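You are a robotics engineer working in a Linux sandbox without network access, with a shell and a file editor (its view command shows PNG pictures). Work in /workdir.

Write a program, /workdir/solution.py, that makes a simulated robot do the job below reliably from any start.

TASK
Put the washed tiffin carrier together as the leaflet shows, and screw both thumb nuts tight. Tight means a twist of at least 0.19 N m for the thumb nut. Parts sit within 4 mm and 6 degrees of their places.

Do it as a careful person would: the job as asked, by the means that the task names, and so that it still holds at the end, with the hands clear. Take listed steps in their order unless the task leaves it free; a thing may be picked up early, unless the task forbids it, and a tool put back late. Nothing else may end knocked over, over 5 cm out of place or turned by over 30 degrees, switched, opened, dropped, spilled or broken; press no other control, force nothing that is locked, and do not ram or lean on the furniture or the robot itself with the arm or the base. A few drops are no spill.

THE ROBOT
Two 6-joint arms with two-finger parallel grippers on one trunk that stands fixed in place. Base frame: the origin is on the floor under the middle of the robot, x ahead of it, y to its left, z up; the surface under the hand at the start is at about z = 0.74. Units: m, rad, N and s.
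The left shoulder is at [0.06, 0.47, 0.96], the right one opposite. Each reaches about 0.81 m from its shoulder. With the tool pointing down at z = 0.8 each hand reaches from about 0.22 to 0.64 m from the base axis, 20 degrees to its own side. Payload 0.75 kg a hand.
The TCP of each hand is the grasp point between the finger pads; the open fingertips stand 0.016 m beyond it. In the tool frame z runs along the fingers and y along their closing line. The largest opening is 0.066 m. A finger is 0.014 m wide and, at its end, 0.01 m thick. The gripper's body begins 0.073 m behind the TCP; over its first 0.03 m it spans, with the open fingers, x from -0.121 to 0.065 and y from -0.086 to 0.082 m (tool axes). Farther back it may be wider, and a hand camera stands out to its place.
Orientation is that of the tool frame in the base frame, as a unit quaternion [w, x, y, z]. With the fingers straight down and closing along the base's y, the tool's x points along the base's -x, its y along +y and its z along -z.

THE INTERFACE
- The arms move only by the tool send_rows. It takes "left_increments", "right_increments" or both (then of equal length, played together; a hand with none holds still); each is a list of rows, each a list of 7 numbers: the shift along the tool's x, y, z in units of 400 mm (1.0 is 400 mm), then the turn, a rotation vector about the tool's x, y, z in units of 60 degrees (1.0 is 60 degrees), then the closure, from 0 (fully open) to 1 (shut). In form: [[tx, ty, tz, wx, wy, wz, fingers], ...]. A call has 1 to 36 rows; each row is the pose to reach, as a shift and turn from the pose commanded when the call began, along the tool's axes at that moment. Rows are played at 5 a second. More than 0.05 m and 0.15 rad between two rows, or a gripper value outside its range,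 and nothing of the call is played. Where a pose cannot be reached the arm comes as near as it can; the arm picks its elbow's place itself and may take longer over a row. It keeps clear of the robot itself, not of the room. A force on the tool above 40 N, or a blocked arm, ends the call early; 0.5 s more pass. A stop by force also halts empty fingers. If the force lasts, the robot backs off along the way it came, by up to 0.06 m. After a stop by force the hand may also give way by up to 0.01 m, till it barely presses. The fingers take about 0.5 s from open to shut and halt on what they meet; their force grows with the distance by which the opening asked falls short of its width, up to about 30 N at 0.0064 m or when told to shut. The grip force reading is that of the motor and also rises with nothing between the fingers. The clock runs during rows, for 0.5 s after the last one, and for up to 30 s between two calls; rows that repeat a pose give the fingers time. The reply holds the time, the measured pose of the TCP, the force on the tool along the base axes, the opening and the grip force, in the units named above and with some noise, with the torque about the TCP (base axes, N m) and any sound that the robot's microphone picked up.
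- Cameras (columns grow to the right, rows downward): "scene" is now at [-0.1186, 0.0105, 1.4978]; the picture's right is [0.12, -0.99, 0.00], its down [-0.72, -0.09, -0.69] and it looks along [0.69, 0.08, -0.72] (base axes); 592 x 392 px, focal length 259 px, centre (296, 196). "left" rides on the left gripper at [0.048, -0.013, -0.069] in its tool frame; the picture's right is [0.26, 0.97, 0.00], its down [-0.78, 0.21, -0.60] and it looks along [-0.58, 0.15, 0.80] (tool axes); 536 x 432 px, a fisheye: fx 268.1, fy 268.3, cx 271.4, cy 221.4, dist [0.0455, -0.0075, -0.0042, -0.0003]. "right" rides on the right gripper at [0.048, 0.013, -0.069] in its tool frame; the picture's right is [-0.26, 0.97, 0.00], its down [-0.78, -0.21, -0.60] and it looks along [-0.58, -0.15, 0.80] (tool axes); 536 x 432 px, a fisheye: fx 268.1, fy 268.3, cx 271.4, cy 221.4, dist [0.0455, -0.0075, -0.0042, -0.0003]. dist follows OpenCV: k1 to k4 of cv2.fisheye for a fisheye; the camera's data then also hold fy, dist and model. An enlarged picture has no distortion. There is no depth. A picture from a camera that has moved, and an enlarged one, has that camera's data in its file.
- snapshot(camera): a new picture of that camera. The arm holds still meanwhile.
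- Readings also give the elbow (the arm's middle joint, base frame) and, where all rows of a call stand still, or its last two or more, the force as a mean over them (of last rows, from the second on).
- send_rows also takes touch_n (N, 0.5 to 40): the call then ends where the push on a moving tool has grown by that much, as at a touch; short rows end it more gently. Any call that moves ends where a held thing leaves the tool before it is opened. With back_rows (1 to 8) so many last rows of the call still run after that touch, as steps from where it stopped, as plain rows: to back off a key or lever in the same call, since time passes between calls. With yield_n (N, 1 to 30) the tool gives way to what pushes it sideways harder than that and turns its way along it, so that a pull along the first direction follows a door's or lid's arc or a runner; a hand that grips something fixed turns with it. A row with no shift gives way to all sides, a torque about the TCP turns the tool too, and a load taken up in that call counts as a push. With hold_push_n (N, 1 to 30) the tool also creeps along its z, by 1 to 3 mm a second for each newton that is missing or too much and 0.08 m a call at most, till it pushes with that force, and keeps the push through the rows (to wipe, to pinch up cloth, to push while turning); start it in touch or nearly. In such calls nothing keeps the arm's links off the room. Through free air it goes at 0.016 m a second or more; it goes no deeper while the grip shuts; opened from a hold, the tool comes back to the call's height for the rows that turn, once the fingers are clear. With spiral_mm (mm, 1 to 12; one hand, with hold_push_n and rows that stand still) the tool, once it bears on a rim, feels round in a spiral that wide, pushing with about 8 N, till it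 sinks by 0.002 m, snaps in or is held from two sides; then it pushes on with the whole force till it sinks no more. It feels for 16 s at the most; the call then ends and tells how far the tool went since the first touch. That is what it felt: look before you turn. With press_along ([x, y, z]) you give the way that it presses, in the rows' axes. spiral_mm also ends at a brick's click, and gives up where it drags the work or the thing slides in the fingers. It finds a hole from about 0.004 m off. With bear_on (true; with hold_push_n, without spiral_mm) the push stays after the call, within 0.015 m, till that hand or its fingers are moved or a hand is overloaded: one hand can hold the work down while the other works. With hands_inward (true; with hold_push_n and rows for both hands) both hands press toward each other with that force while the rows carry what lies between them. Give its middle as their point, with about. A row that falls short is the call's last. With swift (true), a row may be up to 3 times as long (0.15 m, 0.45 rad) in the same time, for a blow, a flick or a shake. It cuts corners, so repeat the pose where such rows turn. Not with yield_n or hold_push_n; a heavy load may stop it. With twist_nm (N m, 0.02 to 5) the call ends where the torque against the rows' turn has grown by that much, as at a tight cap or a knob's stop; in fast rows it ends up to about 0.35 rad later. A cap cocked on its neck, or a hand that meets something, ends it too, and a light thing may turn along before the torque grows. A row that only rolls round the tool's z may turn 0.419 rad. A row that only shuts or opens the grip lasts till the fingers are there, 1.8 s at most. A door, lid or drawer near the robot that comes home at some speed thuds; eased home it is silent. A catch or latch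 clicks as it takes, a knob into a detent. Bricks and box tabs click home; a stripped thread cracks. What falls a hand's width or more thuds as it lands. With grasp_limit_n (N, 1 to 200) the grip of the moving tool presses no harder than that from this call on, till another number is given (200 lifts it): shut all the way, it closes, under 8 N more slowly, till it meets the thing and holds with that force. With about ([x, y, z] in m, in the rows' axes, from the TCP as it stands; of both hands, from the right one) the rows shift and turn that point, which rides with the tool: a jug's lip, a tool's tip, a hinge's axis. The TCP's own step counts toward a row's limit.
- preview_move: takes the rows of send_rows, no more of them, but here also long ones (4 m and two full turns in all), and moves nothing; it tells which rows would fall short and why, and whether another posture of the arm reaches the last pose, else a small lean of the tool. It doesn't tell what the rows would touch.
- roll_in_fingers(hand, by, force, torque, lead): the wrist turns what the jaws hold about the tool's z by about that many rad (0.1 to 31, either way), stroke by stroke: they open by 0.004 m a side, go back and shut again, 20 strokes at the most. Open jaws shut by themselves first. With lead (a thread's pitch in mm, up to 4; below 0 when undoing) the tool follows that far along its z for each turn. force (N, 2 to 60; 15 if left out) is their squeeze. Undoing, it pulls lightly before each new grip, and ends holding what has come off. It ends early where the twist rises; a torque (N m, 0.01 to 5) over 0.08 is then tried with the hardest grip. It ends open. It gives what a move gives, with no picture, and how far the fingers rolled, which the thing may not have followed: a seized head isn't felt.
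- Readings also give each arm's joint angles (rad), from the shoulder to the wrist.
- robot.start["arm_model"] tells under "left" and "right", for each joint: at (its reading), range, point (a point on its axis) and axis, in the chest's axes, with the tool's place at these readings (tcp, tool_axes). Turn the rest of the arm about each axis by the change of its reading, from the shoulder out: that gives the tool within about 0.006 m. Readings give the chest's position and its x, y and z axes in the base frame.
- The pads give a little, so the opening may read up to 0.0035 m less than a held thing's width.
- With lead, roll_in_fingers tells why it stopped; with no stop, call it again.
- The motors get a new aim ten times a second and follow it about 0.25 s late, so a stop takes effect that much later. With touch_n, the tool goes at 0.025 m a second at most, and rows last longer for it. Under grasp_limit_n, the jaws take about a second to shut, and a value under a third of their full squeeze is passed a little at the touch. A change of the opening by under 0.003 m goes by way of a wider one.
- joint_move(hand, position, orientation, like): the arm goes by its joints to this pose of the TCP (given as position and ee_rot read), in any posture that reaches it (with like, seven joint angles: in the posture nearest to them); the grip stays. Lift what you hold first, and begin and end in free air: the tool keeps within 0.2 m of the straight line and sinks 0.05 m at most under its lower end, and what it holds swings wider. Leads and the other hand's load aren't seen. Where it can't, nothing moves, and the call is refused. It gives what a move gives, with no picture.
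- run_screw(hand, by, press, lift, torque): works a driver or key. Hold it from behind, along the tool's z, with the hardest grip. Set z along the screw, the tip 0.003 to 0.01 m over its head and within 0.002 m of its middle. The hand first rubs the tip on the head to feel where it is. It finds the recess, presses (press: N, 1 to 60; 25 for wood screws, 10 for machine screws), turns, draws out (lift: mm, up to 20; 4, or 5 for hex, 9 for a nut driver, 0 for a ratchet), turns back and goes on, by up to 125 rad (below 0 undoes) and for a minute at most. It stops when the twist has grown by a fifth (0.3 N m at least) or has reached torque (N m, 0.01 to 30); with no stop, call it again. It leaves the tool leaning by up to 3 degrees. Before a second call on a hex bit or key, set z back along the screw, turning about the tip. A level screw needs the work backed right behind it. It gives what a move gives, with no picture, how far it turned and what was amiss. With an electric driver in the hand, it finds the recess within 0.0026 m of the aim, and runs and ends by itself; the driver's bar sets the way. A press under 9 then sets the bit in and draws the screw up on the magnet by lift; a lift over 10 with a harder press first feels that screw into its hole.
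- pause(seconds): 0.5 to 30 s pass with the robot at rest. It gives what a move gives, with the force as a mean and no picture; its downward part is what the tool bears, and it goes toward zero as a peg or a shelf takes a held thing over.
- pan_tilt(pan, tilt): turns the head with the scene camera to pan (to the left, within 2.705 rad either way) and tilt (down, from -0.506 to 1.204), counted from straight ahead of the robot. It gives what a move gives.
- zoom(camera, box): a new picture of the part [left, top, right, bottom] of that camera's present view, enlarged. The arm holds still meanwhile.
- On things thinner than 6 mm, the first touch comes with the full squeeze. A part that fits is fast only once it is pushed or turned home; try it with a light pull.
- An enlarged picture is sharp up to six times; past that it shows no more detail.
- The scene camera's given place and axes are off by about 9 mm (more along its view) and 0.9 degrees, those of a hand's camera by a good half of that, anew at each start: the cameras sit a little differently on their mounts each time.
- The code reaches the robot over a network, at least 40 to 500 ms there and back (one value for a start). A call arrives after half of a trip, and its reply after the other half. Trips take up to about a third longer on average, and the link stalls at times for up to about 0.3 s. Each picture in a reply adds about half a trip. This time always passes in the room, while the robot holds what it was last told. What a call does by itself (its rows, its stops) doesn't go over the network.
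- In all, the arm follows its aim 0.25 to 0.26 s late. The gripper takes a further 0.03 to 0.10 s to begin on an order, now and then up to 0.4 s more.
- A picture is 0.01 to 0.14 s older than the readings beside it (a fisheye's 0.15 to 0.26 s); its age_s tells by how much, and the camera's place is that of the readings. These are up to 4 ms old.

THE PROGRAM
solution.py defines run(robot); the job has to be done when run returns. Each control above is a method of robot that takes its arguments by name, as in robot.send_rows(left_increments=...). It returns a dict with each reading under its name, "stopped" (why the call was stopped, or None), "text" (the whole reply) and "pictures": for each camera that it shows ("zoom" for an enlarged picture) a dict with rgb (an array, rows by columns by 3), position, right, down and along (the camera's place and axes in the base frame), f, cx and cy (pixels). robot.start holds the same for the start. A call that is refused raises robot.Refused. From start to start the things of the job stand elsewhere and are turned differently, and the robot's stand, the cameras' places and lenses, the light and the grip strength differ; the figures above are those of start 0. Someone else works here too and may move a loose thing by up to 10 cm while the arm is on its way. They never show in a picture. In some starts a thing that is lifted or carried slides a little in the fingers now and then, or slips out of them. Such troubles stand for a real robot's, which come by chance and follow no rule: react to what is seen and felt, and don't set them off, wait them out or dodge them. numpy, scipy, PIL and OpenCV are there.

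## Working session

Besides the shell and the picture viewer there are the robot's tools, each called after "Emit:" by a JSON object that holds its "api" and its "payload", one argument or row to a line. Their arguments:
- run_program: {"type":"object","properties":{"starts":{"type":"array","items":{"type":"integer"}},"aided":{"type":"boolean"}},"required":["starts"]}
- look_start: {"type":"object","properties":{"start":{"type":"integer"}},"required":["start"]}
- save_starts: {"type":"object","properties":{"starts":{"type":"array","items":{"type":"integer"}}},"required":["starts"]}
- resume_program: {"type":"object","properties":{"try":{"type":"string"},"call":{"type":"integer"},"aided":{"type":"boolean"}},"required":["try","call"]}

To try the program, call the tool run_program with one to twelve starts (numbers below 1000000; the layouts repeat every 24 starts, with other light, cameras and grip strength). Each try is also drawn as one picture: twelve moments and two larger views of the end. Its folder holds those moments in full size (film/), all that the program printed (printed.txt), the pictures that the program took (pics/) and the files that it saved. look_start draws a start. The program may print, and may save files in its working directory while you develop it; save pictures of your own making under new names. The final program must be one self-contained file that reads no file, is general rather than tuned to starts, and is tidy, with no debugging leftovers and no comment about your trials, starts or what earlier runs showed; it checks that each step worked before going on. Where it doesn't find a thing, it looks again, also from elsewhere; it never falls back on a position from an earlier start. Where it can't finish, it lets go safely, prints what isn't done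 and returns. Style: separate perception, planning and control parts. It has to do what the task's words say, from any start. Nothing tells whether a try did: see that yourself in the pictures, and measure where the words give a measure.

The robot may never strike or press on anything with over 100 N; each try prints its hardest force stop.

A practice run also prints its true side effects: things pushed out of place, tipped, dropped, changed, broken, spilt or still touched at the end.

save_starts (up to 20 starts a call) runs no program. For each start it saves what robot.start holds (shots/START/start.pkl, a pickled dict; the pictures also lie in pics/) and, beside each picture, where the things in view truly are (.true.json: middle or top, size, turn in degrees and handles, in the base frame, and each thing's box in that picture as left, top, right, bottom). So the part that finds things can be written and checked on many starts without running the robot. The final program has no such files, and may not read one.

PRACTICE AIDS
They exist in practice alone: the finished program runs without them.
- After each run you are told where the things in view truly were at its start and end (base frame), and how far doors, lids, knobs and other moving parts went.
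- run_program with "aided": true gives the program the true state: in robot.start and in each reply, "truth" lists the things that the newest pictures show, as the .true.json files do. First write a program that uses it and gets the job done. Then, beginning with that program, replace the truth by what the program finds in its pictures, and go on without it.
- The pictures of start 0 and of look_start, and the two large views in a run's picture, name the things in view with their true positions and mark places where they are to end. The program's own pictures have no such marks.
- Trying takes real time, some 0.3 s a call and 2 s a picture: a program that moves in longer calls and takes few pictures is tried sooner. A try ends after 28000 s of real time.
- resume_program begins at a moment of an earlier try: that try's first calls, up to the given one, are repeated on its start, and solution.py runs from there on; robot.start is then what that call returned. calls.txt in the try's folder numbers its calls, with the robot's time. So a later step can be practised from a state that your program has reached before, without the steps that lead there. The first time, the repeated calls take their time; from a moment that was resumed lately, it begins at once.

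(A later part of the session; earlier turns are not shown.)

Emit:
{"api": "run_program", "payload": {
  "starts": [120,123,126,129,131,132,133,134,136,137,138,143],
  "aided": true
}}

```text
start 120: the program ran to its end; ended at 1338 s after 561 calls; force stops 0; side effects: none; picture: runs/039_start120/film.png
truly, at the start (base frame, m): carrier frame middle [0.379, 0.065, 0.841], turned -90.0 degrees; food tin middle [0.56, -0.151, 0.777], turned 89.0 degrees; food tin middle [0.264, 0.29, 0.777], turned -68.0 degrees; food tin middle [0.539, 0.342, 0.777], turned 63.0 degrees; tin lid middle [0.274, -0.193, 0.766], turned 95.0 degrees; carrying handle middle [0.524, 0.065, 0.786], turned -87.0 degrees; thumb nut middle [0.248, -0.093, 0.758], turned 86.0 degrees; thumb nut middle [0.22, 0.145, 0.758], turned -110.0 degrees; brown draining board middle [0.399, 0.065, 0.745], turned -90.0 degrees
truly, at the end (base frame, m): carrier frame middle [0.368, 0.015, 0.841], turned -100.0 degrees; food tin middle [0.367, 0.015, 0.783], turned 80.0 degrees; food tin middle [0.368, 0.015, 0.833], turned 80.0 degrees; food tin middle [0.366, 0.015, 0.883], turned 80.0 degrees; tin lid middle [0.365, 0.015, 0.921], turned 25.0 degrees; carrying handle middle [0.368, 0.016, 0.951], turned -101.0 degrees; thumb nut middle [0.355, -0.058, 0.927], turned -46.0 degrees; thumb nut middle [0.381, 0.088, 0.927], turned -75.0 degrees
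Trouble: the fingers missed the lid

start 123: the program crashed; ended at 996 s after 431 calls; force stops 0; side effects: none; picture: runs/039_start123/film.png
truly, at the start (base frame, m): carrier frame middle [0.423, 0.004, 0.841], turned -89.0 degrees; food tin middle [0.553, -0.311, 0.777], turned -38.0 degrees; food tin middle [0.322, 0.197, 0.777], turned -75.0 degrees; food tin middle [0.551, 0.254, 0.777], turned 91.0 degrees; tin lid middle [0.353, -0.25, 0.766], turned 70.0 degrees; carrying handle middle [0.579, 0.048, 0.786], turned -81.0 degrees; thumb nut middle [0.328, -0.109, 0.758], turned 78.0 degrees; thumb nut middle [0.525, -0.03, 0.758], turned -171.0 degrees; brown draining board middle [0.443, 0.005, 0.745], turned -89.0 degrees
truly, at the end (base frame, m): carrier frame middle [0.373, -0.014, 0.841], turned -95.0 degrees; food tin middle [0.373, -0.015, 0.783], turned -95.0 degrees; food tin middle [0.374, -0.015, 0.833], turned 85.0 degrees; food tin middle [0.374, -0.014, 0.883], turned 85.0 degrees; tin lid middle [0.374, -0.013, 0.921], turned 4.0 degrees; carrying handle middle [0.373, -0.013, 0.951], turned -95.0 degrees; thumb nut middle [0.366, -0.088, 0.928], turned 82.0 degrees; thumb nut middle [0.294, 0.198, 0.758], turned -165.0 degrees; brown draining board middle [0.443, 0.005, 0.745], turned -89.0 degrees
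Trouble: the fingers missed the nut
Trouble: the nut is not where it was
Trouble: a nut was not found
Trouble: the nut is not where it was
Trouble: the nut is not where it was
Trouble: the nut is not where it was
Trouble: the nut is not where it was
Traceback (most recent call last):
  File "/workdir/dev/p9_job.py", line 476, in work
    job.assemble()
    ~~~~~~~~~~~~^^
  File "/workdir/dev/p9_job.py", line 446, in assemble
    self.bring(part, lambda: seat_poses(scene, part), seats=True)
    ~~~~~~~~~~^^^^^^^^^^^^^^^^^^^^^^^^^^^^^^^^^^^^^^^^^^^^^^^^^^^
  File "/workdir/dev/p9_job.py", line 255, in bring
    self.take(part, lambda: self.planner.transfer(part, goals(), seats))
    ~~~~~~~~~^^^^^^^^^^^^^^^^^^^^^^^^^^^^^^^^^^^^^^^^^^^^^^^^^^^^^^^^^^^
  File "/workdir/dev/p9_job.py", line 285, in take
    transfer = self.approach(part, plan)
  File "/workdir/dev/p9_job.py", line 273, in approach
    raise Trouble(f"the {part.name} is not where it was")
p5_arm.Trouble: the nut is not where it was

During handling of the above exception, another exception occurred:

Traceback (most recent call last):
  File "/workdir/dev/p9_job.py", line 464, in run
    work(Job(robot))
    ~~~~^^^^^^^^^^^^
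  File "/workdir/dev/p9_job.py", line 479, in work
    DEV.log('TROUBLE', trouble); DEV.troubled()  #DEV
                                 ~~~~~~~~~~~~^^
  File "/workdir/dev/devtools.py", line 18, in troubled
    if TROUBLES[0]>=TROUBLES[1]: raise End('too many troubles')
                                 ^^^^^^^^^^^^^^^^^^^^^^^^^^^^^^
devtools.End: too many troubles

start 126: the program ran to its end; ended at 1628 s after 672 calls; force stops 0; side effects: none; picture: runs/039_start126/film.png
truly, at the start (base frame, m): carrier frame middle [0.498, -0.1, 0.841], turned 98.0 degrees; food tin middle [0.684, -0.397, 0.777], turned -113.0 degrees; food tin middle [0.452, 0.154, 0.777], turned 168.0 degrees; food tin middle [0.677, 0.134, 0.777], turned 59.0 degrees; tin lid middle [0.505, -0.346, 0.766], turned 179.0 degrees; carrying handle middle [0.658, -0.097, 0.786], turned 113.0 degrees; thumb nut middle [0.365, -0.251, 0.748], turned 99.0 degrees; thumb nut middle [0.387, -0.325, 0.758], turned -106.0 degrees; brown draining board middle [0.555, -0.155, 0.745], turned -87.0 degrees
truly, at the end (base frame, m): carrier frame middle [0.419, -0.018, 0.841], turned 93.0 degrees; food tin middle [0.419, -0.019, 0.783], turned -88.0 degrees; food tin middle [0.419, -0.018, 0.833], turned -88.0 degrees; food tin middle [0.419, -0.017, 0.883], turned 93.0 degrees; tin lid middle [0.42, -0.016, 0.921], turned 110.0 degrees; carrying handle middle [0.42, -0.017, 0.951], turned 93.0 degrees; thumb nut middle [0.423, -0.092, 0.927], turned -141.0 degrees; thumb nut middle [0.415, 0.056, 0.927], turned 50.0 degrees; steamer pot middle [0.472, 0.834, 0.827], turned -123.0 degrees

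start 129: the program ran to its end; ended at 1315 s after 549 calls; force stops 0; side effects: none; picture: runs/039_start129/film.png
truly, at the start (base frame, m): carrier frame middle [0.438, -0.133, 0.841], turned 4.0 degrees; food tin middle [0.559, -0.411, 0.777], turned 41.0 degrees; food tin middle [0.35, 0.13, 0.777], turned -126.0 degrees; food tin middle [0.535, 0.043, 0.777], turned -83.0 degrees; tin lid middle [0.342, -0.426, 0.766], turned -68.0 degrees; carrying handle middle [0.577, -0.176, 0.786], turned -85.0 degrees; thumb nut middle [0.32, -0.264, 0.758], turned -137.0 degrees; thumb nut middle [0.313, -0.196, 0.758], turned 138.0 degrees; brown draining board middle [0.452, -0.18, 0.745], turned -88.0 degrees
truly, at the end (base frame, m): carrier frame middle [0.354, -0.038, 0.841], turned 90.0 degrees; food tin middle [0.354, -0.039, 0.783], turned 90.0 degrees; food tin middle [0.354, -0.039, 0.833], turned -90.0 degrees; food tin middle [0.354, -0.038, 0.883], turned 23.0 degrees; tin lid middle [0.354, -0.038, 0.921], turned 142.0 degrees; carrying handle middle [0.354, -0.037, 0.951], turned -90.0 degrees; thumb nut middle [0.354, 0.036, 0.927], turned -32.0 degrees; thumb nut middle [0.355, -0.112, 0.927], turned -22.0 degrees; steamer pot middle [0.372, 0.834, 0.827], turned -123.0 degrees

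start 131: the program crashed; ended at 1171 s after 495 calls; force stops 0; side effects: none; picture: runs/039_start131/film.png
truly, at the start (base frame, m): carrier frame middle [0.372, -0.053, 0.841], turned -91.0 degrees; food tin middle [0.522, -0.344, 0.777], turned -58.0 degrees; food tin middle [0.298, 0.15, 0.777], turned 138.0 degrees; food tin middle [0.499, 0.166, 0.777], turned -109.0 degrees; tin lid middle [0.284, -0.277, 0.766], turned 36.0 degrees; carrying handle middle [0.48, -0.173, 0.786], turned -174.0 degrees; thumb nut middle [0.606, -0.06, 0.748], turned 14.0 degrees; thumb nut middle [0.196, -0.163, 0.753], turned 90.0 degrees; brown draining board middle [0.392, -0.053, 0.745], turned -91.0 degrees
truly, at the end (base frame, m): carrier frame middle [0.354, -0.035, 0.841], turned -96.0 degrees; food tin middle [0.355, -0.034, 0.783], turned -97.0 degrees; food tin middle [0.355, -0.034, 0.833], turned -96.0 degrees; food tin middle [0.356, -0.035, 0.883], turned -96.0 degrees; tin lid middle [0.357, -0.034, 0.921], turned -93.0 degrees; carrying handle middle [0.354, -0.034, 0.951], turned -97.0 degrees; thumb nut middle [0.346, -0.108, 0.929], turned 8.0 degrees; thumb nut middle [0.359, -0.313, 0.763], turned -149.0 degrees; steamer pot middle [0.322, 0.934, 0.827], turned -123.0 degrees
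Trouble: a nut was not found
Trouble: the nut is not where it was
Trouble: a nut was not found
Trouble: a nut was not found
Trouble: a nut was not found
Trouble: a nut was not found
Trouble: a nut was not found
Traceback (most recent call last):
  File "/workdir/dev/p9_job.py", line 476, in work
    job.assemble()
    ~~~~~~~~~~~~^^
  File "/workdir/dev/p9_job.py", line 441, in assemble
    raise Trouble(f"a {part.name} was not found")
p5_arm.Trouble: a nut was not found

During handling of the above exception, another exception occurred:

Traceback (most recent call last):
  File "/workdir/dev/p9_job.py", line 464, in run
    work(Job(robot))
    ~~~~^^^^^^^^^^^^
  File "/workdir/dev/p9_job.py", line 479, in work
    DEV.log('TROUBLE', trouble); DEV.troubled()  #DEV
                                 ~~~~~~~~~~~~^^
  File "/workdir/dev/devtools.py", line 18, in troubled
    if TROUBLES[0]>=TROUBLES[1]: raise End('too many troubles')
                                 ^^^^^^^^^^^^^^^^^^^^^^^^^^^^^^
devtools.End: too many troubles

start 132: the program ran to its end; ended at 1666 s after 611 calls; force stops 0; side effects: none; picture: runs/039_start132/film.png
truly, at the start (base frame, m): carrier frame middle [0.421, -0.17, 0.841], turned -89.0 degrees; food tin middle [0.575, -0.439, 0.777], turned 91.0 degrees; food tin middle [0.358, 0.133, 0.777], turned -111.0 degrees; food tin middle [0.546, 0.144, 0.777], turned 105.0 degrees; tin lid middle [0.383, -0.481, 0.766], turned 1.0 degrees; carrying handle middle [0.597, -0.064, 0.786], turned -128.0 degrees; thumb nut middle [0.528, -0.273, 0.758], turned 76.0 degrees; thumb nut middle [0.267, -0.271, 0.758], turned 50.0 degrees; brown draining board middle [0.441, -0.17, 0.745], turned -89.0 degrees
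truly, at the end (base frame, m): carrier frame middle [0.384, -0.025, 0.841], turned -95.0 degrees; food tin middle [0.384, -0.025, 0.783], turned 85.0 degrees; food tin middle [0.385, -0.025, 0.833], turned -96.0 degrees; food tin middle [0.385, -0.024, 0.883], turned 84.0 degrees; tin lid middle [0.386, -0.023, 0.921], turned -63.0 degrees; carrying handle middle [0.384, -0.024, 0.951], turned -96.0 degrees; thumb nut middle [0.391, 0.049, 0.927], turned 93.0 degrees; thumb nut middle [0.377, -0.099, 0.927], turned 87.0 degrees; steamer pot middle [0.372, 0.834, 0.827], turned -123.0 degrees
Trouble: the nut is not where it was

start 133: the program ran to its end; ended at 1275 s after 549 calls; force stops 0; side effects: none; picture: runs/039_start133/film.png
truly, at the start (base frame, m): carrier frame middle [0.414, -0.025, 0.841], turned -114.0 degrees; food tin middle [0.521, -0.251, 0.777], turned 169.0 degrees; food tin middle [0.305, 0.286, 0.777], turned -61.0 degrees; food tin middle [0.532, 0.286, 0.777], turned 123.0 degrees; tin lid middle [0.316, -0.313, 0.766], turned 52.0 degrees; carrying handle middle [0.577, -0.047, 0.786], turned 74.0 degrees; thumb nut middle [0.477, 0.147, 0.758], turned -177.0 degrees; thumb nut middle [0.209, -0.12, 0.751], turned 98.0 degrees; brown draining board middle [0.4, -0.025, 0.745], turned -90.0 degrees
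truly, at the end (base frame, m): carrier frame middle [0.383, -0.003, 0.841], turned -99.0 degrees; food tin middle [0.383, -0.002, 0.783], turned 80.0 degrees; food tin middle [0.383, -0.003, 0.833], turned 81.0 degrees; food tin middle [0.382, -0.002, 0.883], turned 81.0 degrees; tin lid middle [0.381, -0.002, 0.921], turned -46.0 degrees; carrying handle middle [0.383, -0.002, 0.951], turned 81.0 degrees; thumb nut middle [0.394, 0.07, 0.927], turned 29.0 degrees; thumb nut middle [0.371, -0.076, 0.927], turned -155.0 degrees; steamer pot middle [0.322, 0.934, 0.827], turned -123.0 degrees

start 134: the program ran to its end; ended at 1392 s after 625 calls; force stops 0; side effects: none; picture: runs/039_start134/film.png
truly, at the start (base frame, m): carrier frame middle [0.452, -0.013, 0.841], turned -103.0 degrees; food tin middle [0.566, -0.256, 0.777], turned -2.0 degrees; food tin middle [0.334, 0.337, 0.777], turned -168.0 degrees; food tin middle [0.555, 0.266, 0.777], turned -96.0 degrees; tin lid middle [0.361, -0.24, 0.766], turned -108.0 degrees; carrying handle middle [0.607, 0.065, 0.786], turned 60.0 degrees; thumb nut middle [0.264, 0.033, 0.75], turned 59.0 degrees; thumb nut middle [0.335, -0.063, 0.758], turned -97.0 degrees; brown draining board middle [0.456, 0.062, 0.745], turned -90.0 degrees
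truly, at the end (base frame, m): carrier frame middle [0.386, 0.01, 0.841], turned -99.0 degrees; food tin middle [0.386, 0.009, 0.783], turned 82.0 degrees; food tin middle [0.386, 0.009, 0.833], turned -98.0 degrees; food tin middle [0.385, 0.009, 0.883], turned -98.0 degrees; tin lid middle [0.384, 0.009, 0.921], turned 6.0 degrees; carrying handle middle [0.387, 0.011, 0.951], turned 81.0 degrees; thumb nut middle [0.397, 0.083, 0.927], turned 173.0 degrees; thumb nut middle [0.375, -0.063, 0.927], turned 176.0 degrees

start 136: the program ran to its end; ended at 1377 s after 622 calls; force stops 0; side effects: none; picture: runs/039_start136/film.png
truly, at the start (base frame, m): carrier frame middle [0.505, -0.036, 0.841], turned 0.0 degrees; food tin middle [0.586, -0.262, 0.777], turned -122.0 degrees; food tin middle [0.324, 0.319, 0.777], turned 54.0 degrees; food tin middle [0.554, 0.35, 0.777], turned 84.0 degrees; tin lid middle [0.31, -0.137, 0.766], turned 174.0 degrees; carrying handle middle [0.653, 0.111, 0.776], turned -93.0 degrees; thumb nut middle [0.265, 0.104, 0.751], turned -82.0 degrees; thumb nut middle [0.327, 0.167, 0.758], turned 163.0 degrees; brown draining board middle [0.455, 0.04, 0.745], turned -90.0 degrees
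truly, at the end (base frame, m): carrier frame middle [0.375, 0.006, 0.841], turned 90.0 degrees; food tin middle [0.375, 0.007, 0.783], turned -90.0 degrees; food tin middle [0.376, 0.006, 0.833], turned -90.0 degrees; food tin middle [0.376, 0.007, 0.883], turned 89.0 degrees; tin lid middle [0.376, 0.008, 0.921], turned 68.0 degrees; carrying handle middle [0.375, 0.007, 0.951], turned -91.0 degrees; thumb nut middle [0.375, -0.068, 0.927], turned -154.0 degrees; thumb nut middle [0.376, 0.08, 0.927], turned -175.0 degrees
Trouble: the right arm cannot reach that far
Trouble: the frame did not stay where it was put

start 137: the program ran to its end; ended at 1446 s after 593 calls; force stops 0; side effects: none; picture: runs/039_start137/film.png
truly, at the start (base frame, m): carrier frame middle [0.382, 0.037, 0.841], turned -90.0 degrees; food tin middle [0.558, -0.191, 0.777], turned -101.0 degrees; food tin middle [0.294, 0.342, 0.777], turned 177.0 degrees; food tin middle [0.488, 0.324, 0.777], turned -59.0 degrees; tin lid middle [0.294, -0.201, 0.766], turned -5.0 degrees; carrying handle middle [0.541, 0.045, 0.786], turned -54.0 degrees; thumb nut middle [0.473, 0.161, 0.758], turned 66.0 degrees; thumb nut middle [0.212, -0.058, 0.751], turned 38.0 degrees; brown draining board middle [0.402, 0.037, 0.745], turned -90.0 degrees
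truly, at the end (base frame, m): carrier frame middle [0.38, 0.01, 0.841], turned -97.0 degrees; food tin middle [0.381, 0.01, 0.783], turned -97.0 degrees; food tin middle [0.381, 0.01, 0.833], turned 83.0 degrees; food tin middle [0.381, 0.011, 0.883], turned -98.0 degrees; tin lid middle [0.382, 0.012, 0.921], turned 107.0 degrees; carrying handle middle [0.379, 0.011, 0.951], turned -98.0 degrees; thumb nut middle [0.389, 0.083, 0.927], turned 24.0 degrees; thumb nut middle [0.37, -0.063, 0.927], turned 4.0 degrees

start 138: the program ran to its end; ended at 1377 s after 598 calls; force stops 0; side effects: none; picture: runs/039_start138/film.png
truly, at the start (base frame, m): carrier frame middle [0.382, -0.12, 0.841], turned -91.0 degrees; food tin middle [0.52, -0.337, 0.777], turned 66.0 degrees; food tin middle [0.284, 0.14, 0.777], turned -132.0 degrees; food tin middle [0.516, 0.093, 0.777], turned -173.0 degrees; tin lid middle [0.315, -0.38, 0.766], turned -87.0 degrees; carrying handle middle [0.51, -0.088, 0.786], turned -93.0 degrees; thumb nut middle [0.234, -0.239, 0.758], turned -109.0 degrees; thumb nut middle [0.253, -0.159, 0.758], turned -124.0 degrees; steamer pot middle [0.322, 0.884, 0.827], turned -123.0 degrees
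truly, at the end (base frame, m): carrier frame middle [0.358, -0.021, 0.841], turned -99.0 degrees; food tin middle [0.359, -0.022, 0.783], turned 81.0 degrees; food tin middle [0.359, -0.022, 0.833], turned -100.0 degrees; food tin middle [0.359, -0.021, 0.883], turned 81.0 degrees; tin lid middle [0.36, -0.02, 0.921], turned 128.0 degrees; carrying handle middle [0.359, -0.021, 0.951], turned -100.0 degrees; thumb nut middle [0.37, 0.052, 0.927], turned 146.0 degrees; thumb nut middle [0.346, -0.095, 0.927], turned 108.0 degrees; steamer pot middle [0.322, 0.884, 0.827], turned -123.0 degrees
Trouble: the nut is not where it was

start 143: the program ran to its end; ended at 1616 s after 704 calls; force stops 0; side effects: none; picture: runs/039_start143/film.png
truly, at the start (base frame, m): carrier frame middle [0.366, -0.175, 0.841], turned 0.0 degrees; food tin middle [0.524, -0.404, 0.777], turned -49.0 degrees; food tin middle [0.296, 0.175, 0.777], turned -97.0 degrees; food tin middle [0.564, 0.078, 0.777], turned 100.0 degrees; tin lid middle [0.313, -0.394, 0.766], turned -112.0 degrees; carrying handle middle [0.637, -0.136, 0.752], turned -87.0 degrees; thumb nut middle [0.24, -0.126, 0.758], turned -134.0 degrees; thumb nut middle [0.216, -0.27, 0.748], turned 143.0 degrees; brown draining board middle [0.409, -0.118, 0.745], turned -87.0 degrees; tiffin carrier leaflet middle [0.771, -0.025, 0.873], turned -88.0 degrees
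truly, at the end (base frame, m): carrier frame middle [0.369, -0.019, 0.841], turned 81.0 degrees; food tin middle [0.369, -0.019, 0.783], turned -99.0 degrees; food tin middle [0.369, -0.019, 0.833], turned 81.0 degrees; food tin middle [0.368, -0.019, 0.883], turned 81.0 degrees; tin lid middle [0.369, -0.02, 0.921], turned 75.0 degrees; carrying handle middle [0.369, -0.02, 0.951], turned -99.0 degrees; thumb nut middle [0.357, -0.092, 0.927], turned 85.0 degrees; thumb nut middle [0.38, 0.054, 0.927], turned -98.0 degrees; steamer pot middle [0.322, 0.884, 0.827], turned -123.0 degrees
Trouble: the tin is not where it was
Trouble: the tin is not where it was
Trouble: the tin is not where it was
```

```bash
cd /workdir/runs; grep -n "=====\|TROUBLE" 039_start129/log.txt; awk '/===== tin/{n++} n==3' 039_start129/log.txt | grep -v "picture\|plan\|watch" | head -50 | cut -c1-220
```

```text
49:  71.1 #36 ===== frame
106: 120.5 #52 ===== tin
151: 203.1 #83 ===== tin
197: 277.9 #115 ===== tin
249: 366.4 #153 ===== lid
294: 439.3 #186 ===== handle
339: 508.4 #218 ===== nut
475: 782.3 #315 ===== nut
633:1099.8 #423 ===== tighten
671:1150.7 #452 ===== tighten
709:1200.8 #483 ===== tighten
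747:1248.5 #513 ===== tighten
 277.9 #115 ===== tin
 277.9 #115 checkpoint 115 02:14:27 cpu 122 rss 180504 228760 2385984
 293.2 #119 obs left surprise   -0.3    0.1   -0.9 | -0.07  -0.04  -0.17 fit 0.51 of 1736 [0.16]
 293.2 #120    likely tin [(0.68, 1), (0.38, 1), (0.39, 1)]
 293.2 #121   tin sweep 0.00 fit 0.61 [0.553 0.007 0.751] 1
 311.1 #125 obs right surprise    0.2    0.9   -0.5 |  0.02   0.33   0.00 fit 0.76 of 938 [0.75]
 315.4 #126 at grasp    3.6   -0.8    4.3 |  0.22  -0.31  -0.40
 316.7 #127 gripped 0.0042 33.6    2.0    2.5    3.7 |  0.44  -0.54   0.23
 319.2 #130 obs right surprise   -0.7    1.4   -0.3 |  0.18  -0.34   0.14 fit 0.67 of 385 [0.71]
 319.2 #130 in hand 0.0041    1.1   -1.8    4.0 |  2.42  -0.95   3.49
 319.2 #130    truth food tin [0.547, -0.005, 0.814] -75.0 2 [0.783, 0.844]
 333.7 #136 obs right surprise    1.2   -0.6    0.5 |  0.01   0.04  -0.08 fit 0.72 of 289 [0.63 0.82]
 333.7 #136 obs left surprise    0.2   -0.2   -0.1 | -0.25  -0.33   0.02 fit 0.78 of 1122 [0.63 0.82]
 333.7 #136 look   -0.4   -2.1   87.9 | -1.16  -0.76  -1.01 miss 2.7 mouth 36 [0.63 0.82]
 343.7 #141 obs right surprise    0.3   -0.3   -0.4 |  0.05   0.21   0.10 fit 0.65 of 387 [0.6  0.83]
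 343.7 #141 obs left surprise   -0.1    0.1   -0.3 |  0.07  -0.02  -0.02 fit 0.77 of 1022 [0.6  0.83]
 343.7 #141 look   -1.9    1.4   41.1 |  1.38   0.68   0.11 miss 1.5 mouth 36 [0.6  0.83]
 352.6 #142 peck   -0.9   -1.9   24.3 |  0.07   0.09  -0.19
 352.6 #146 obs right surprise    0.3    0.0   -0.3 |  0.18  -0.05  -0.04 fit 0.65 of 388 [0.67 0.82]
 352.6 #146 obs left surprise   -0.1    0.1   -0.2 | -0.00   0.06  -0.02 fit 0.78 of 944 [0.67 0.82]
 352.6 #146 look   -1.3   -2.1   24.3 |  0.07   0.23  -2.12 miss 5.0 mouth 36 [0.67 0.82]
 366.4 #153 obs right surprise   -1.9    0.1   -2.5 | -0.18  -0.67  -0.14 fit 0.61 of 1141 [0.64 0.81]
 366.4 #153 obs left surprise    0.0   -0.0    0.5 |  0.08   0.07   0.07 fit 0.77 of 1230 [0.64 0.81]
 366.4 #153 look    0.6    0.7    0.5 |  0.14  -0.39   1.03 miss 2.0 mouth 36 [0.64 0.81]
 366.4 #153    truth food tin [0.353, -0.036, 0.833] -84.0 0 [0.806, 0.861]
 366.4 #153    truth food tin [0.353, -0.035, 0.883] 28.0 0 [0.856, 0.911]
 366.4 #153    truth carrier frame [0.353, -0.035, 0.841] 96.0 0 [0.75, 0.931]
 366.4 #153 ===== lid
 366.4 #153 checkpoint 153 02:18:45 cpu 152 rss 122312 229084 2328232
 384.4 #157 obs right surprise   -1.2    0.1   -0.7 | -0.09  -0.05   0.12 fit 0.85 of 289 [0.86]
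 388.2 #158 at grasp   -1.1   -0.6    0.7 | -0.09   0.09   0.13
 389.5 #159 gripped 0.0223 32.8   -0.8   -0.7    0.8 | -0.09   0.09   0.13
 391.9 #162 obs right surprise   -2.0    0.7    0.6 | -0.16  -0.33   0.05 fit 0.80 of 50 [0.85]
 391.9 #162 in hand 0.0223    1.1   -0.1    1.4 |  0.33  -0.84   0.15
 391.9 #162    truth tin lid [0.342, -0.427, 0.806] -68.0 0 [0.79, 0.823]
 409.9 #169 obs right surprise    1.1    0.9    1.0 | -0.18   0.27   0.05 fit 0.83 of 172 [0.76 0.82]
 409.9 #169 obs left surprise   -0.4    0.1   -0.1 |  0.12   0.05   0.02 fit 0.78 of 1316 [0.76 0.82]
 409.9 #169 look    0.9   -1.7   41.5 |  1.32   0.75   0.12 miss 1.9 mouth 12 [0.76 0.82]
 418.4 #174 obs right surprise    0.2    1.2    0.3 | -0.24  -0.10   0.02 fit 0.77 of 246 [0.74 0.82]
 418.4 #174 obs left surprise   -0.0    0.4   -0.2 | -0.05   0.02   0.02 fit 0.76 of 1271 [0.74 0.82]
 418.4 #174 look   -0.1   -0.5   17.3 | -0.01  -0.17   0.07 miss 0.5 mouth 12 [0.74 0.82]
 427.4 #175 peck    0.7    0.2    0.9 | -0.06  -0.15  -0.01
 427.4 #179 obs right surprise   -0.0   -0.8    0.1 |  0.03  -0.03   0.00 fit 0.72 of 336 [0.76 0.82]
 427.4 #179 obs left surprise   -0.0   -0.2   -0.1 | -0.09  -0.01  -0.08 fit 0.78 of 1207 [0.76 0.82]
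 427.4 #179 look    1.2    1.0    0.7 |  0.21  -0.37  -0.25 miss 1.6 mouth 12 [0.76 0.82]
 439.3 #186 obs right surprise    0.1   -0.1    0.5 |  0.11  -0.05  -0.16 fit 0.76 of 477 [0.78 0.82]
 439.3 #186 obs left surprise   -0.1    0.1   -0.2 | -0.08  -0.00   0.05 fit 0.75 of 1289 [0.78 0.82]
 439.3 #186 look   -0.5    0.5    0.2 |  0.35   0.17   0.13 miss 0.7 mouth 12 [0.78 0.82]
 439.3 #186    truth tin lid [0.354, -0.035, 0.921] 148.0 0 [0.905, 0.937]
 439.3 #186    truth carrier frame [0.353, -0.035, 0.841] 96.0 0 [0.75, 0.931]
```

View /workdir/runs/039_start129/film.png

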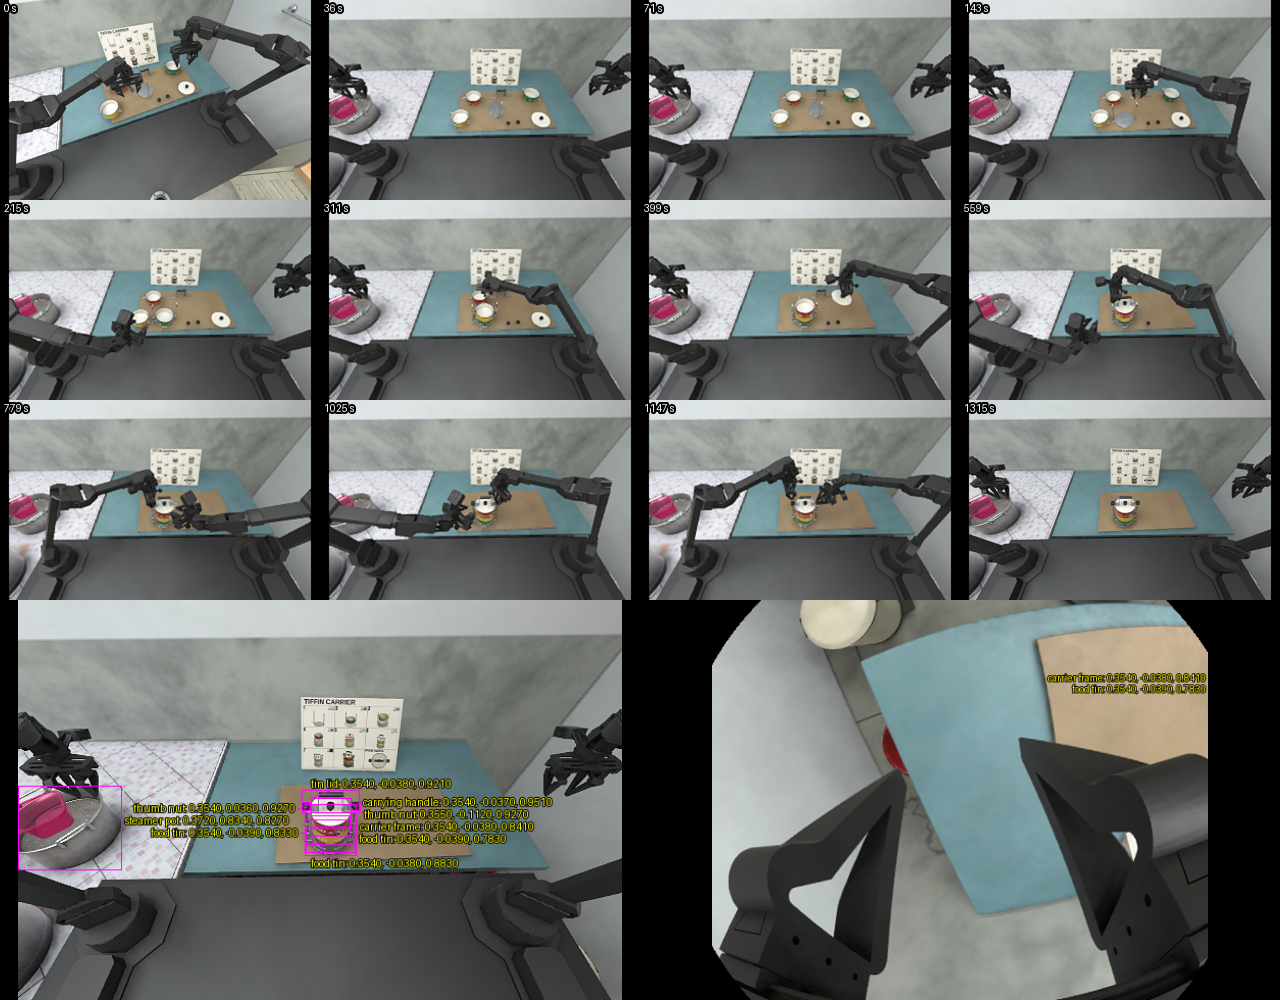

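```bash
cd /workdir/runs; sed -n 197,232p 039_start129/log.txt | cut -c1-150; cat ../dev/mont.py
```

```text
 277.9 #115 ===== tin
 277.9 #115 checkpoint 115 02:14:27 cpu 122 rss 180504 228760 2385984
 277.9 #115    plan tin [(0, 122, 0, 2)] [0.45, 0.14] 3
 293.2 #119    picture 66
 293.2 #119 obs left surprise   -0.3    0.1   -0.9 | -0.07  -0.04  -0.17 fit 0.51 of 1736 [0.16]
 293.2 #120    likely tin [(0.68, 1), (0.38, 1), (0.39, 1)]
 293.2 #121   tin sweep 0.00 fit 0.61 [0.553 0.007 0.751] 1
 293.2 #121    picture 67
 293.2 #121    plan tin [(1, 122, 0, 1)] [0.95, 0.15] 4
 311.1 #125    picture 68
 311.1 #125 obs right surprise    0.2    0.9   -0.5 |  0.02   0.33   0.00 fit 0.76 of 938 [0.75]
 315.4 #126 at grasp    3.6   -0.8    4.3 |  0.22  -0.31  -0.40
 316.7 #127 gripped 0.0042 33.6    2.0    2.5    3.7 |  0.44  -0.54   0.23
 319.2 #130    picture 69
 319.2 #130    picture 70
 319.2 #130 obs right surprise   -0.7    1.4   -0.3 |  0.18  -0.34   0.14 fit 0.67 of 385 [0.71]
 319.2 #130 in hand 0.0041    1.1   -1.8    4.0 |  2.42  -0.95   3.49
 319.2 #130    truth food tin [0.547, -0.005, 0.814] -75.0 2 [0.783, 0.844]
 319.2 #130    plan tin [(1, 0, 0, 1)] [0.0, 0.15] 2
 327.4 #131    watch 478 1.55 [-0.26  0.15  0.05]
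 333.7 #136    picture 71
 333.7 #136    picture 72
 333.7 #136    picture 73
 333.7 #136    picture 74
 333.7 #136 obs right surprise    1.2   -0.6    0.5 |  0.01   0.04  -0.08 fit 0.72 of 289 [0.63 0.82]
 333.7 #136 obs left surprise    0.2   -0.2   -0.1 | -0.25  -0.33   0.02 fit 0.78 of 1122 [0.63 0.82]
 333.7 #136 look   -0.4   -2.1   87.9 | -1.16  -0.76  -1.01 miss 2.7 mouth 36 [0.63 0.82]
 343.7 #141    picture 75
 343.7 #141    picture 76
 343.7 #141    picture 77
 343.7 #141    picture 78
 343.7 #141 obs right surprise    0.3   -0.3   -0.4 |  0.05   0.21   0.10 fit 0.65 of 387 [0.6  0.83]
 343.7 #141 obs left surprise   -0.1    0.1   -0.3 |  0.07  -0.02  -0.02 fit 0.77 of 1022 [0.6  0.83]
 343.7 #141 look   -1.9    1.4   41.1 |  1.38   0.68   0.11 miss 1.5 mouth 36 [0.6  0.83]
 352.6 #142 peck   -0.9   -1.9   24.3 |  0.07   0.09  -0.19
 352.6 #146    picture 79
import cv2,glob,numpy as np,sys
def mont(fs,out,cols=3,w=592,gamma=1.0):
    ims=[]
    for f in fs:
        im=cv2.imread(f) if isinstance(f,str) else f.copy()
        im=cv2.resize(im,(w,int(im.shape[0]*w/im.shape[1])),interpolation=cv2.INTER_AREA)
        if gamma!=1: im=(255*(im/255.)**gamma).astype('uint8')
        if isinstance(f,str): cv2.putText(im,f.split('/')[-1][:-4],(4,14),0,0.5,(0,255,255),1)
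        ims.append(im)
    h=max(i.shape[0] for i in ims)
    ims=[np.pad(i,((0,h-i.shape[0]),(0,0),(0,0))) for i in ims]
    while len(ims)%cols: ims.append(ims[0]*0)
    cv2.imwrite(out,np.vstack([np.hstack(ims[i:i+cols]) for i in range(0,len(ims),cols)]))
if __name__=='__main__':
    mont(sys.argv[4:],sys.argv[1],int(sys.argv[2]),int(sys.argv[3]))
```

```bash
cd /workdir/runs/039_start129/ov; python /workdir/dev/mont.py /workdir/tmp/m.png 3 600 066* 067* 068* 070* 073* 074*
```

```text
(no output)
```

View /workdir/tmp/m.png

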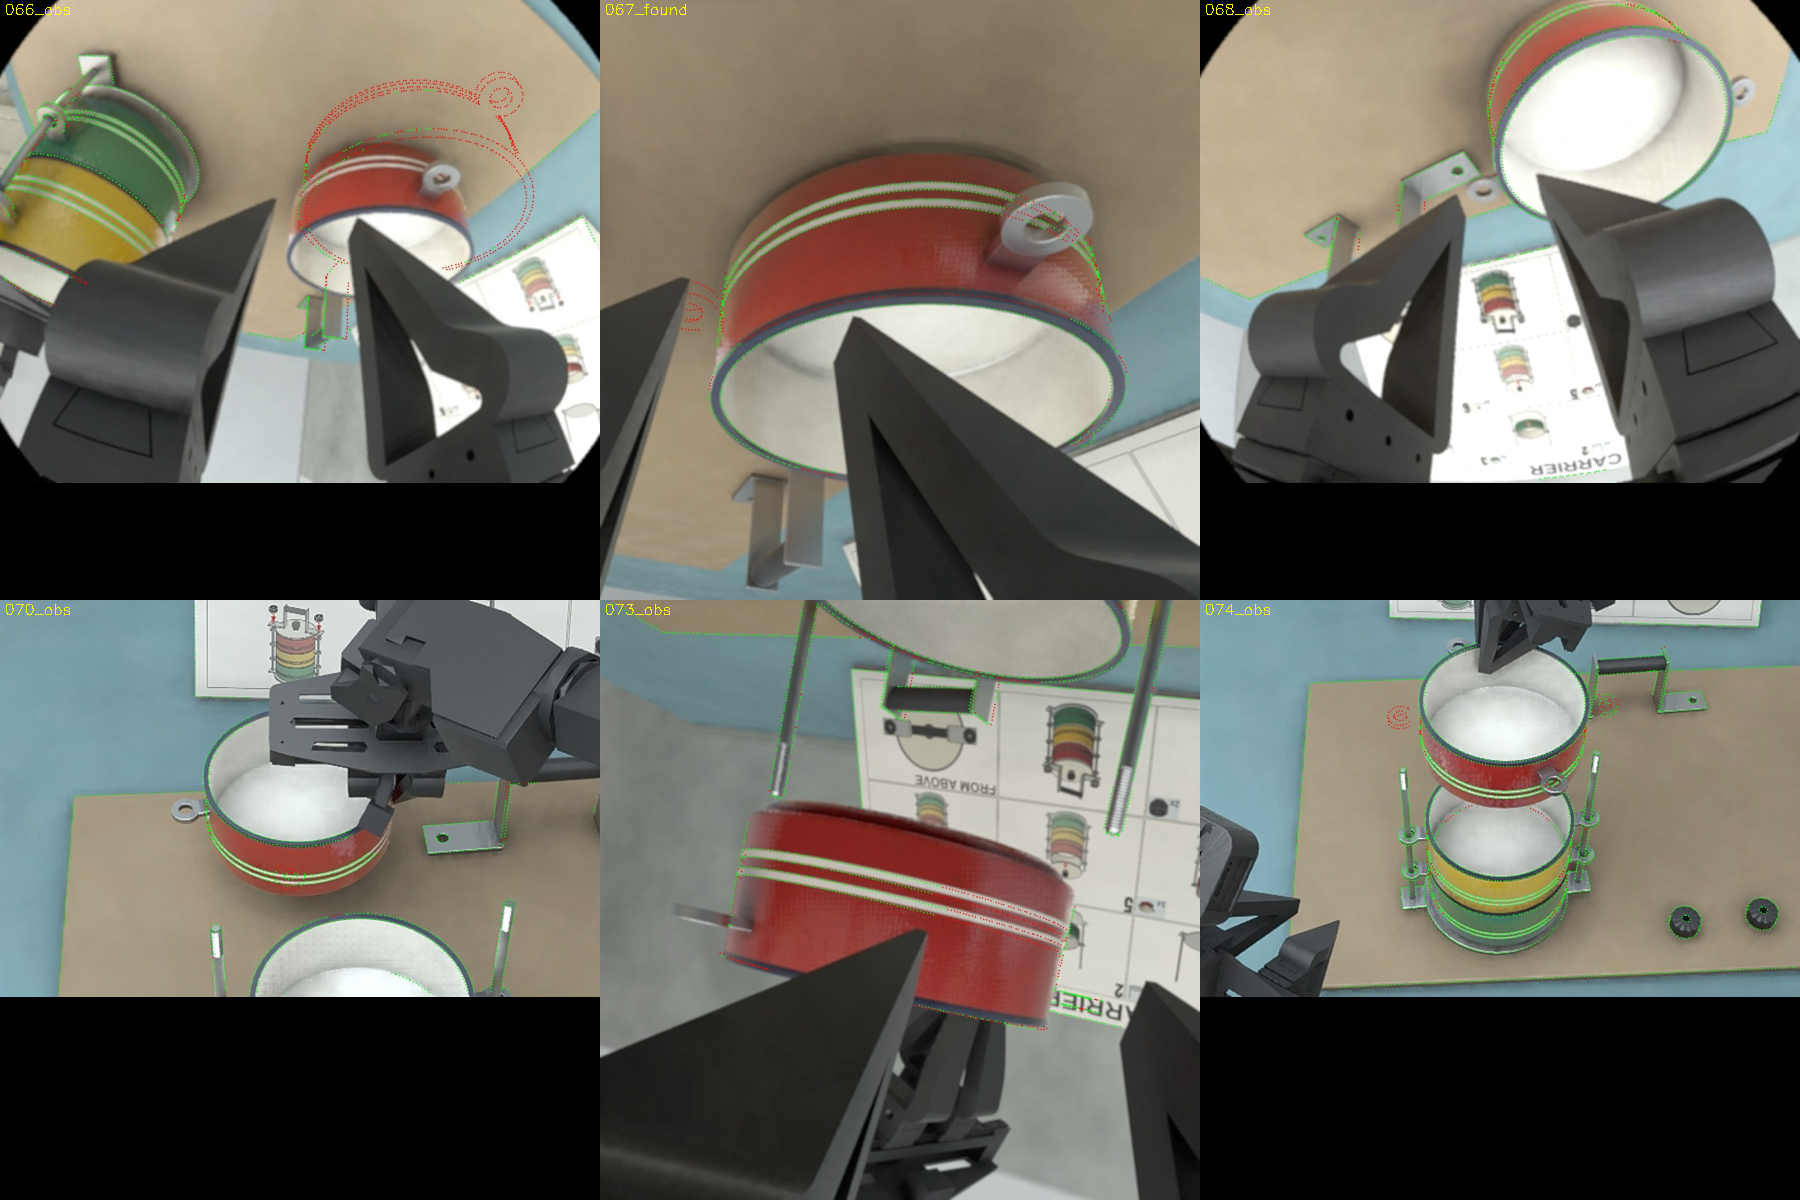

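```bash
cd /workdir/runs; awk '/===== nut/{n++} n>=2' 039_start123/log.txt | grep -v "watch" | cut -c1-170 | head -90
```

```text
 809.4 #334 ===== nut
 809.4 #334 checkpoint 334 02:35:21 cpu 256 rss 192340 229552 2176520
 809.4 #334    plan nut [(0, 13, 0, 19)] [0.22, 0.42] 79
 809.4 #334    plan nut [(0, 13, 0, 19)] [0.22, 0.42] 79
 829.4 #338    picture 187
 829.4 #338 obs left surprise    0.2    0.1   -0.1 | -0.00  -0.03   0.05 fit 0.80 of 414 [0.82]
 829.4 #340 nut 0.72 [0.289 0.092 0.75 ] [0. 0. 1.]
 829.4 #340    truth thumb nut [0.29, 0.104, 0.758] -165.0 0 [0.75, 0.767]
 829.4 #340    picture 188
 834.4 #341 at grasp   -1.2    0.9    0.6 |  0.07   0.13  -0.14
 835.6 #342 gripped 0.0 26.0   -0.5   -0.1    0.7 | -0.09  -0.04  -0.12
 835.6 #342 TROUBLE the fingers missed the nut
 845.6 #348    picture 189
 845.6 #348 stack at [ 0.37  -0.028  0.753] 0.84
 845.6 #349    picture 190
 845.6 #349 on frame nut (0.5386451880365319, 75) (array([-0.00533714,  0.01088523, -0.01200796]), 0.07618180887232276)
 845.6 #349    likely nut [(0.85, 0), (0.37, 45), (0.0, 45), (0.0, 45)]
 845.6 #350   nut sweep 0.00 fit 0.84 [0.296 0.187 0.75 ] 0
 845.6 #350    picture 191
 845.6 #350    picture 192
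 845.6 #350 ===== nut
 845.6 #350 checkpoint 350 02:36:17 cpu 265 rss 205128 229552 2120016
 845.6 #350    plan nut [(1, 222, 0, 17)] [6.46, 1.75] 663
 845.6 #350    plan nut [(0, 44, 0, 5)] [0.01, 0.44] 91
 845.6 #350    plan nut [(0, 44, 0, 5)] [0.01, 0.44] 91
 858.9 #353    picture 193
 858.9 #353 obs left surprise    0.3   -0.2    1.2 |  0.05   0.21   0.02 fit 0.79 of 764 [0.65]
 858.9 #355 nut 0.53 [0.301 0.181 0.755] [-0.5   0.51  0.7 ]
 858.9 #355    truth thumb nut [0.294, 0.198, 0.758] -165.0 0 [0.75, 0.767]
 858.9 #355    picture 194
 858.9 #356    likely nut [(0.72, 45), (0.47, 88), (0.48, 91), (0.63, 90)]
 858.9 #357   nut sweep 0.00 fit 0.55 [0.301 0.181 0.755] 45
 858.9 #357    picture 195
 858.9 #358   nut sweep 0.00 fit 0.23 [0.182 0.208 0.753] 90
 858.9 #358    picture 196
 858.9 #359   nut sweep 0.00 fit 0.38 [0.226 0.21  0.753] 90
 858.9 #359    picture 197
 858.9 #360   nut sweep 0.00 fit 0.42 [0.245 0.253 0.753] 93
 858.9 #360    picture 198
 858.9 #360 TROUBLE the nut is not where it was
 875.6 #364    picture 199
 875.6 #364 stack at [ 0.37  -0.028  0.753] 0.84
 875.6 #365    picture 200
 875.6 #365 on frame nut (0.6905824186620877, 37) (array([-4.56168526e-05,  6.16911879e-03, -2.14851109e-02]), 0.38900923591775866)
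 875.6 #365    picture 201
 883.7 #367    picture 202
 883.7 #367 obs left surprise    0.4    0.5    1.4 | -0.06   0.19   0.03 fit 0.71 of 1419 [0.38]
 883.7 #369 nut 0.32 [0.381 0.064 0.922] [-0.5  -0.5   0.71]
 883.7 #369    picture 203
 883.7 #370    likely nut [(0.51, 90), (0.38, 97)]
 883.7 #371   nut sweep 0.00 fit 0.48 [ 0.22  -0.104  0.753] 91
 883.7 #371    picture 204
 895.0 #372 TROUBLE a nut was not found
 895.0 #375    picture 205
 895.0 #375 stack at [ 0.37  -0.028  0.753] 0.84
 895.0 #376    picture 206
 895.0 #376 on frame nut (0.5597941894344425, 75) (array([-0.00444294,  0.0109793 , -0.01211052]), 0.10780099149893717)
 895.0 #376    likely nut [(0.85, 0), (0.37, 45), (0.0, 45), (0.0, 45)]
 895.0 #377   nut sweep 0.00 fit 0.84 [0.296 0.187 0.75 ] 0
 895.0 #377    picture 207
 895.0 #377    picture 208
 895.0 #377 ===== nut
 895.0 #377 checkpoint 377 02:38:13 cpu 286 rss 205272 229552 2218396
 895.0 #377    plan nut [(1, 222, 0, 17)] [6.46, 1.75] 663
 895.0 #377    plan nut [(0, 104, 0, 1)] [0.01, 0.44] 90
 895.0 #377    plan nut [(0, 104, 0, 1)] [0.01, 0.44] 90
 908.2 #380    picture 209
 908.2 #380 obs left surprise    0.2   -0.1    0.3 |  0.11  -0.04  -0.03 fit 0.82 of 467 [0.74]
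 908.2 #382 nut 0.47 [0.296 0.194 0.755] [-0.   -0.71  0.71]
 908.2 #382    truth thumb nut [0.294, 0.198, 0.758] -165.0 0 [0.75, 0.767]
 908.2 #382    picture 210
 908.2 #383    likely nut [(0.73, 0), (0.47, 0), (0.46, 90), (0.32, 82)]
 908.2 #384   nut sweep 0.00 fit 0.47 [0.296 0.194 0.755] 45
 908.2 #384    picture 211
 908.2 #385   nut sweep 0.00 fit 0.18 [0.228 0.103 0.74 ] 0
 908.2 #385    picture 212
 908.2 #386   nut sweep 0.00 fit 0.44 [0.235 0.251 0.745] 45
 908.2 #386    picture 213
 908.2 #386 TROUBLE the nut is not where it was
 921.7 #390    picture 214
 921.7 #390 stack at [ 0.37  -0.028  0.753] 0.84
 921.7 #391    picture 215
 921.7 #391 on frame nut (0.5726848560466605, 73) (array([-0.00333011,  0.01390241, -0.01161998]), 0.2589066027568101)
 921.7 #391    likely nut [(0.85, 0), (0.4, 45), (0.0, 45), (0.0, 45)]
 921.7 #392   nut sweep 0.00 fit 0.84 [0.296 0.187 0.75 ] 0
 921.7 #392    picture 216
 921.7 #392    picture 217
 921.7 #392 ===== nut
 921.7 #392 checkpoint 392 02:39:11 cpu 298 rss 205280 229552 2073688
 921.7 #392    plan nut [(1, 222, 0, 17)] [6.46, 1.75] 664
```

```bash
cd /workdir/runs; grep -n "=====\|TROUBLE" 039_start131/log.txt | cut -c1-100; awk '/===== nut/{n++} n>=1' 039_start131/log.txt | grep -n "likely nut\|nut sweep\|TROUBLE\| nut 0\|plan nut\|on lid\|on frame" | cut -c1-170 | head -50
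```

```text
64:  94.4 #47 ===== frame
74:  94.4 #47 ===== aside nut
123: 175.3 #81 ===== tin
168: 245.4 #112 ===== tin
214: 322.1 #144 ===== tin
267: 407.5 #182 ===== lid
312: 482.8 #214 ===== handle
364: 561.2 #251 ===== nut
551: 909.2 #384 TROUBLE a nut was not found
568: 958.3 #400 ===== nut
606:1055.5 #426 TROUBLE the nut is not where it was
627:1088.4 #441 TROUBLE a nut was not found
646:1108.3 #454 TROUBLE a nut was not found
665:1128.4 #467 TROUBLE a nut was not found
686:1149.8 #481 TROUBLE a nut was not found
707:1170.9 #495 TROUBLE a nut was not found
3: 561.2 #251    plan nut [(1, 102, 0, 1)] [0.05, 1.49] 306
4: 561.2 #251    plan nut [(1, 74, 0, 15)] [0.0, 0.19] 52
5: 561.2 #251    plan nut [(1, 74, 0, 15)] [0.0, 0.19] 52
8: 582.9 #257 nut 0.69 [ 0.41  -0.291  0.75 ] [0. 0. 1.]
18: 592.3 #262    plan nut [(1, 0, 0, 15)] [0.0, 0.15] 3
188: 909.2 #384 TROUBLE a nut was not found
192: 925.0 #390 on frame nut (0.5525476815521482, 88) (array([-0.00717072,  0.01875165, -0.00495422]), 0.21396840060824784)
193: 925.0 #390    likely nut [(0.1, 49), (0.0, 45), (0.23, 45), (0.0, 90)]
197: 933.2 #393    likely nut [(0.62, 90), (0.78, 44), (0.0, 45), (0.54, 90)]
198: 933.2 #394   nut sweep 0.00 fit 0.62 [ 0.209 -0.177  0.746] 61
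202: 948.1 #399 nut 0.59 [ 0.212 -0.173  0.753] [-1.   -0.03 -0.01]
207: 958.3 #400    plan nut [(1, 1, 0, 236), (1, 4, 236, 1)] [5.12, 0.99, 0.94, 6.26] 1042
208: 958.3 #400    plan nut [(1, 1, 0, 236), (1, 4, 236, 218), (1, 12, 218, 7)] [5.12, 0.99, 0.94, 0.94, 0.73, 1.02] 2497
211: 984.4 #405 nut 0.65 [ 0.213 -0.173  0.753] [-1.    0.01 -0.01]
221: 994.1 #410    plan nut [(1, 0, 0, 338), (1, 5, 338, 1)] [0.0, 0.71, 0.94, 6.26] 995
222: 994.1 #410    plan nut [(1, 0, 0, 338), (1, 5, 338, 218), (1, 13, 218, 7)] [0.0, 0.71, 0.94, 0.94, 0.73, 1.02] 2475
231:1031.7 #418    plan nut [(1, 4, 0, 1)] [0.35, 6.26] 812
232:1031.7 #418    plan nut [(1, 4, 0, 218), (1, 12, 218, 7)] [0.35, 0.94, 0.73, 1.02] 2130
235:1055.5 #423 nut 0.54 [ 0.364 -0.317  0.763] [ 0.55 -0.84  0.  ]
238:1055.5 #424    likely nut [(0.66, 90), (0.31, 45), (0.48, 100), (0.33, 108)]
239:1055.5 #425   nut sweep 0.00 fit 0.56 [ 0.364 -0.317  0.763] 90
241:1055.5 #426   nut sweep 0.00 fit 0.50 [ 0.359 -0.41   0.754] 99
243:1055.5 #426 TROUBLE the nut is not where it was
247:1066.3 #431 on frame nut (0.5517650950610573, 88) (array([-0.00688152,  0.0180107 , -0.00578947]), 0.2157403298288868)
248:1066.3 #431    likely nut [(0.76, 90), (0.16, 45), (0.0, 45), (0.22, 45)]
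249:1066.3 #432   nut sweep 0.00 fit 0.77 [ 0.364 -0.316  0.763] 90
254:1076.0 #436 nut 0.45 [ 0.364 -0.33   0.755] [0.5  0.5  0.71]
257:1076.0 #437    likely nut [(0.53, 91), (0.44, 87), (0.38, 87), (0.46, 89)]
258:1076.0 #438   nut sweep 0.00 fit 0.50 [ 0.36  -0.333  0.763] 90
260:1076.0 #439   nut sweep 0.00 fit 0.42 [ 0.499 -0.412  0.753] 93
262:1076.0 #440   nut sweep 0.00 fit 0.51 [ 0.324 -0.409  0.754] 92
264:1088.4 #441 TROUBLE a nut was not found
268:1088.4 #445 on frame nut (0.5391435887696229, 84) (array([-0.00729669,  0.01983326, -0.00387502]), 0.23022117307896828)
269:1088.4 #445    likely nut [(0.77, 90), (0.14, 45), (0.0, 45), (0.25, 45)]
270:1088.4 #446   nut sweep 0.00 fit 0.77 [ 0.364 -0.316  0.763] 90
275:1097.8 #450 nut 0.44 [ 0.376 -0.333  0.763] [-0.6  0.8  0. ]
278:1097.8 #451    likely nut [(0.58, 45), (0.42, 86), (0.39, 87), (0.4, 88)]
279:1097.8 #452   nut sweep 0.00 fit 0.49 [ 0.361 -0.333  0.763] 90
281:1097.8 #453   nut sweep 0.00 fit 0.43 [ 0.328 -0.409  0.753] 92
283:1108.3 #454 TROUBLE a nut was not found
287:1108.3 #458 on frame nut (0.5581413979200878, 87) (array([-0.00651517,  0.01482482, -0.00915466]), 0.19753385213930116)
288:1108.3 #458    likely nut [(0.76, 90), (0.0, 45), (0.14, 45), (0.23, 45)]
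289:1108.3 #459   nut sweep 0.00 fit 0.78 [ 0.364 -0.316  0.763] 90
294:1117.8 #463 nut 0.47 [ 0.364 -0.316  0.763] [ 0.57 -0.82 -0.01]
297:1117.8 #464    likely nut [(0.55, 0), (0.43, 87), (0.35, 86)]
298:1117.8 #465   nut sweep 0.00 fit 0.46 [ 0.374 -0.321  0.756] 45
300:1117.8 #466   nut sweep 0.00 fit 0.52 [ 0.321 -0.409  0.753] 92
302:1128.4 #467 TROUBLE a nut was not found
306:1128.4 #471 on frame nut (0.5514563004943569, 86) (array([-0.00670557,  0.01749949, -0.00644459]), 0.22270658286674735)
307:1128.4 #471    likely nut [(0.77, 90), (0.15, 45), (0.0, 45), (0.26, 45)]
```

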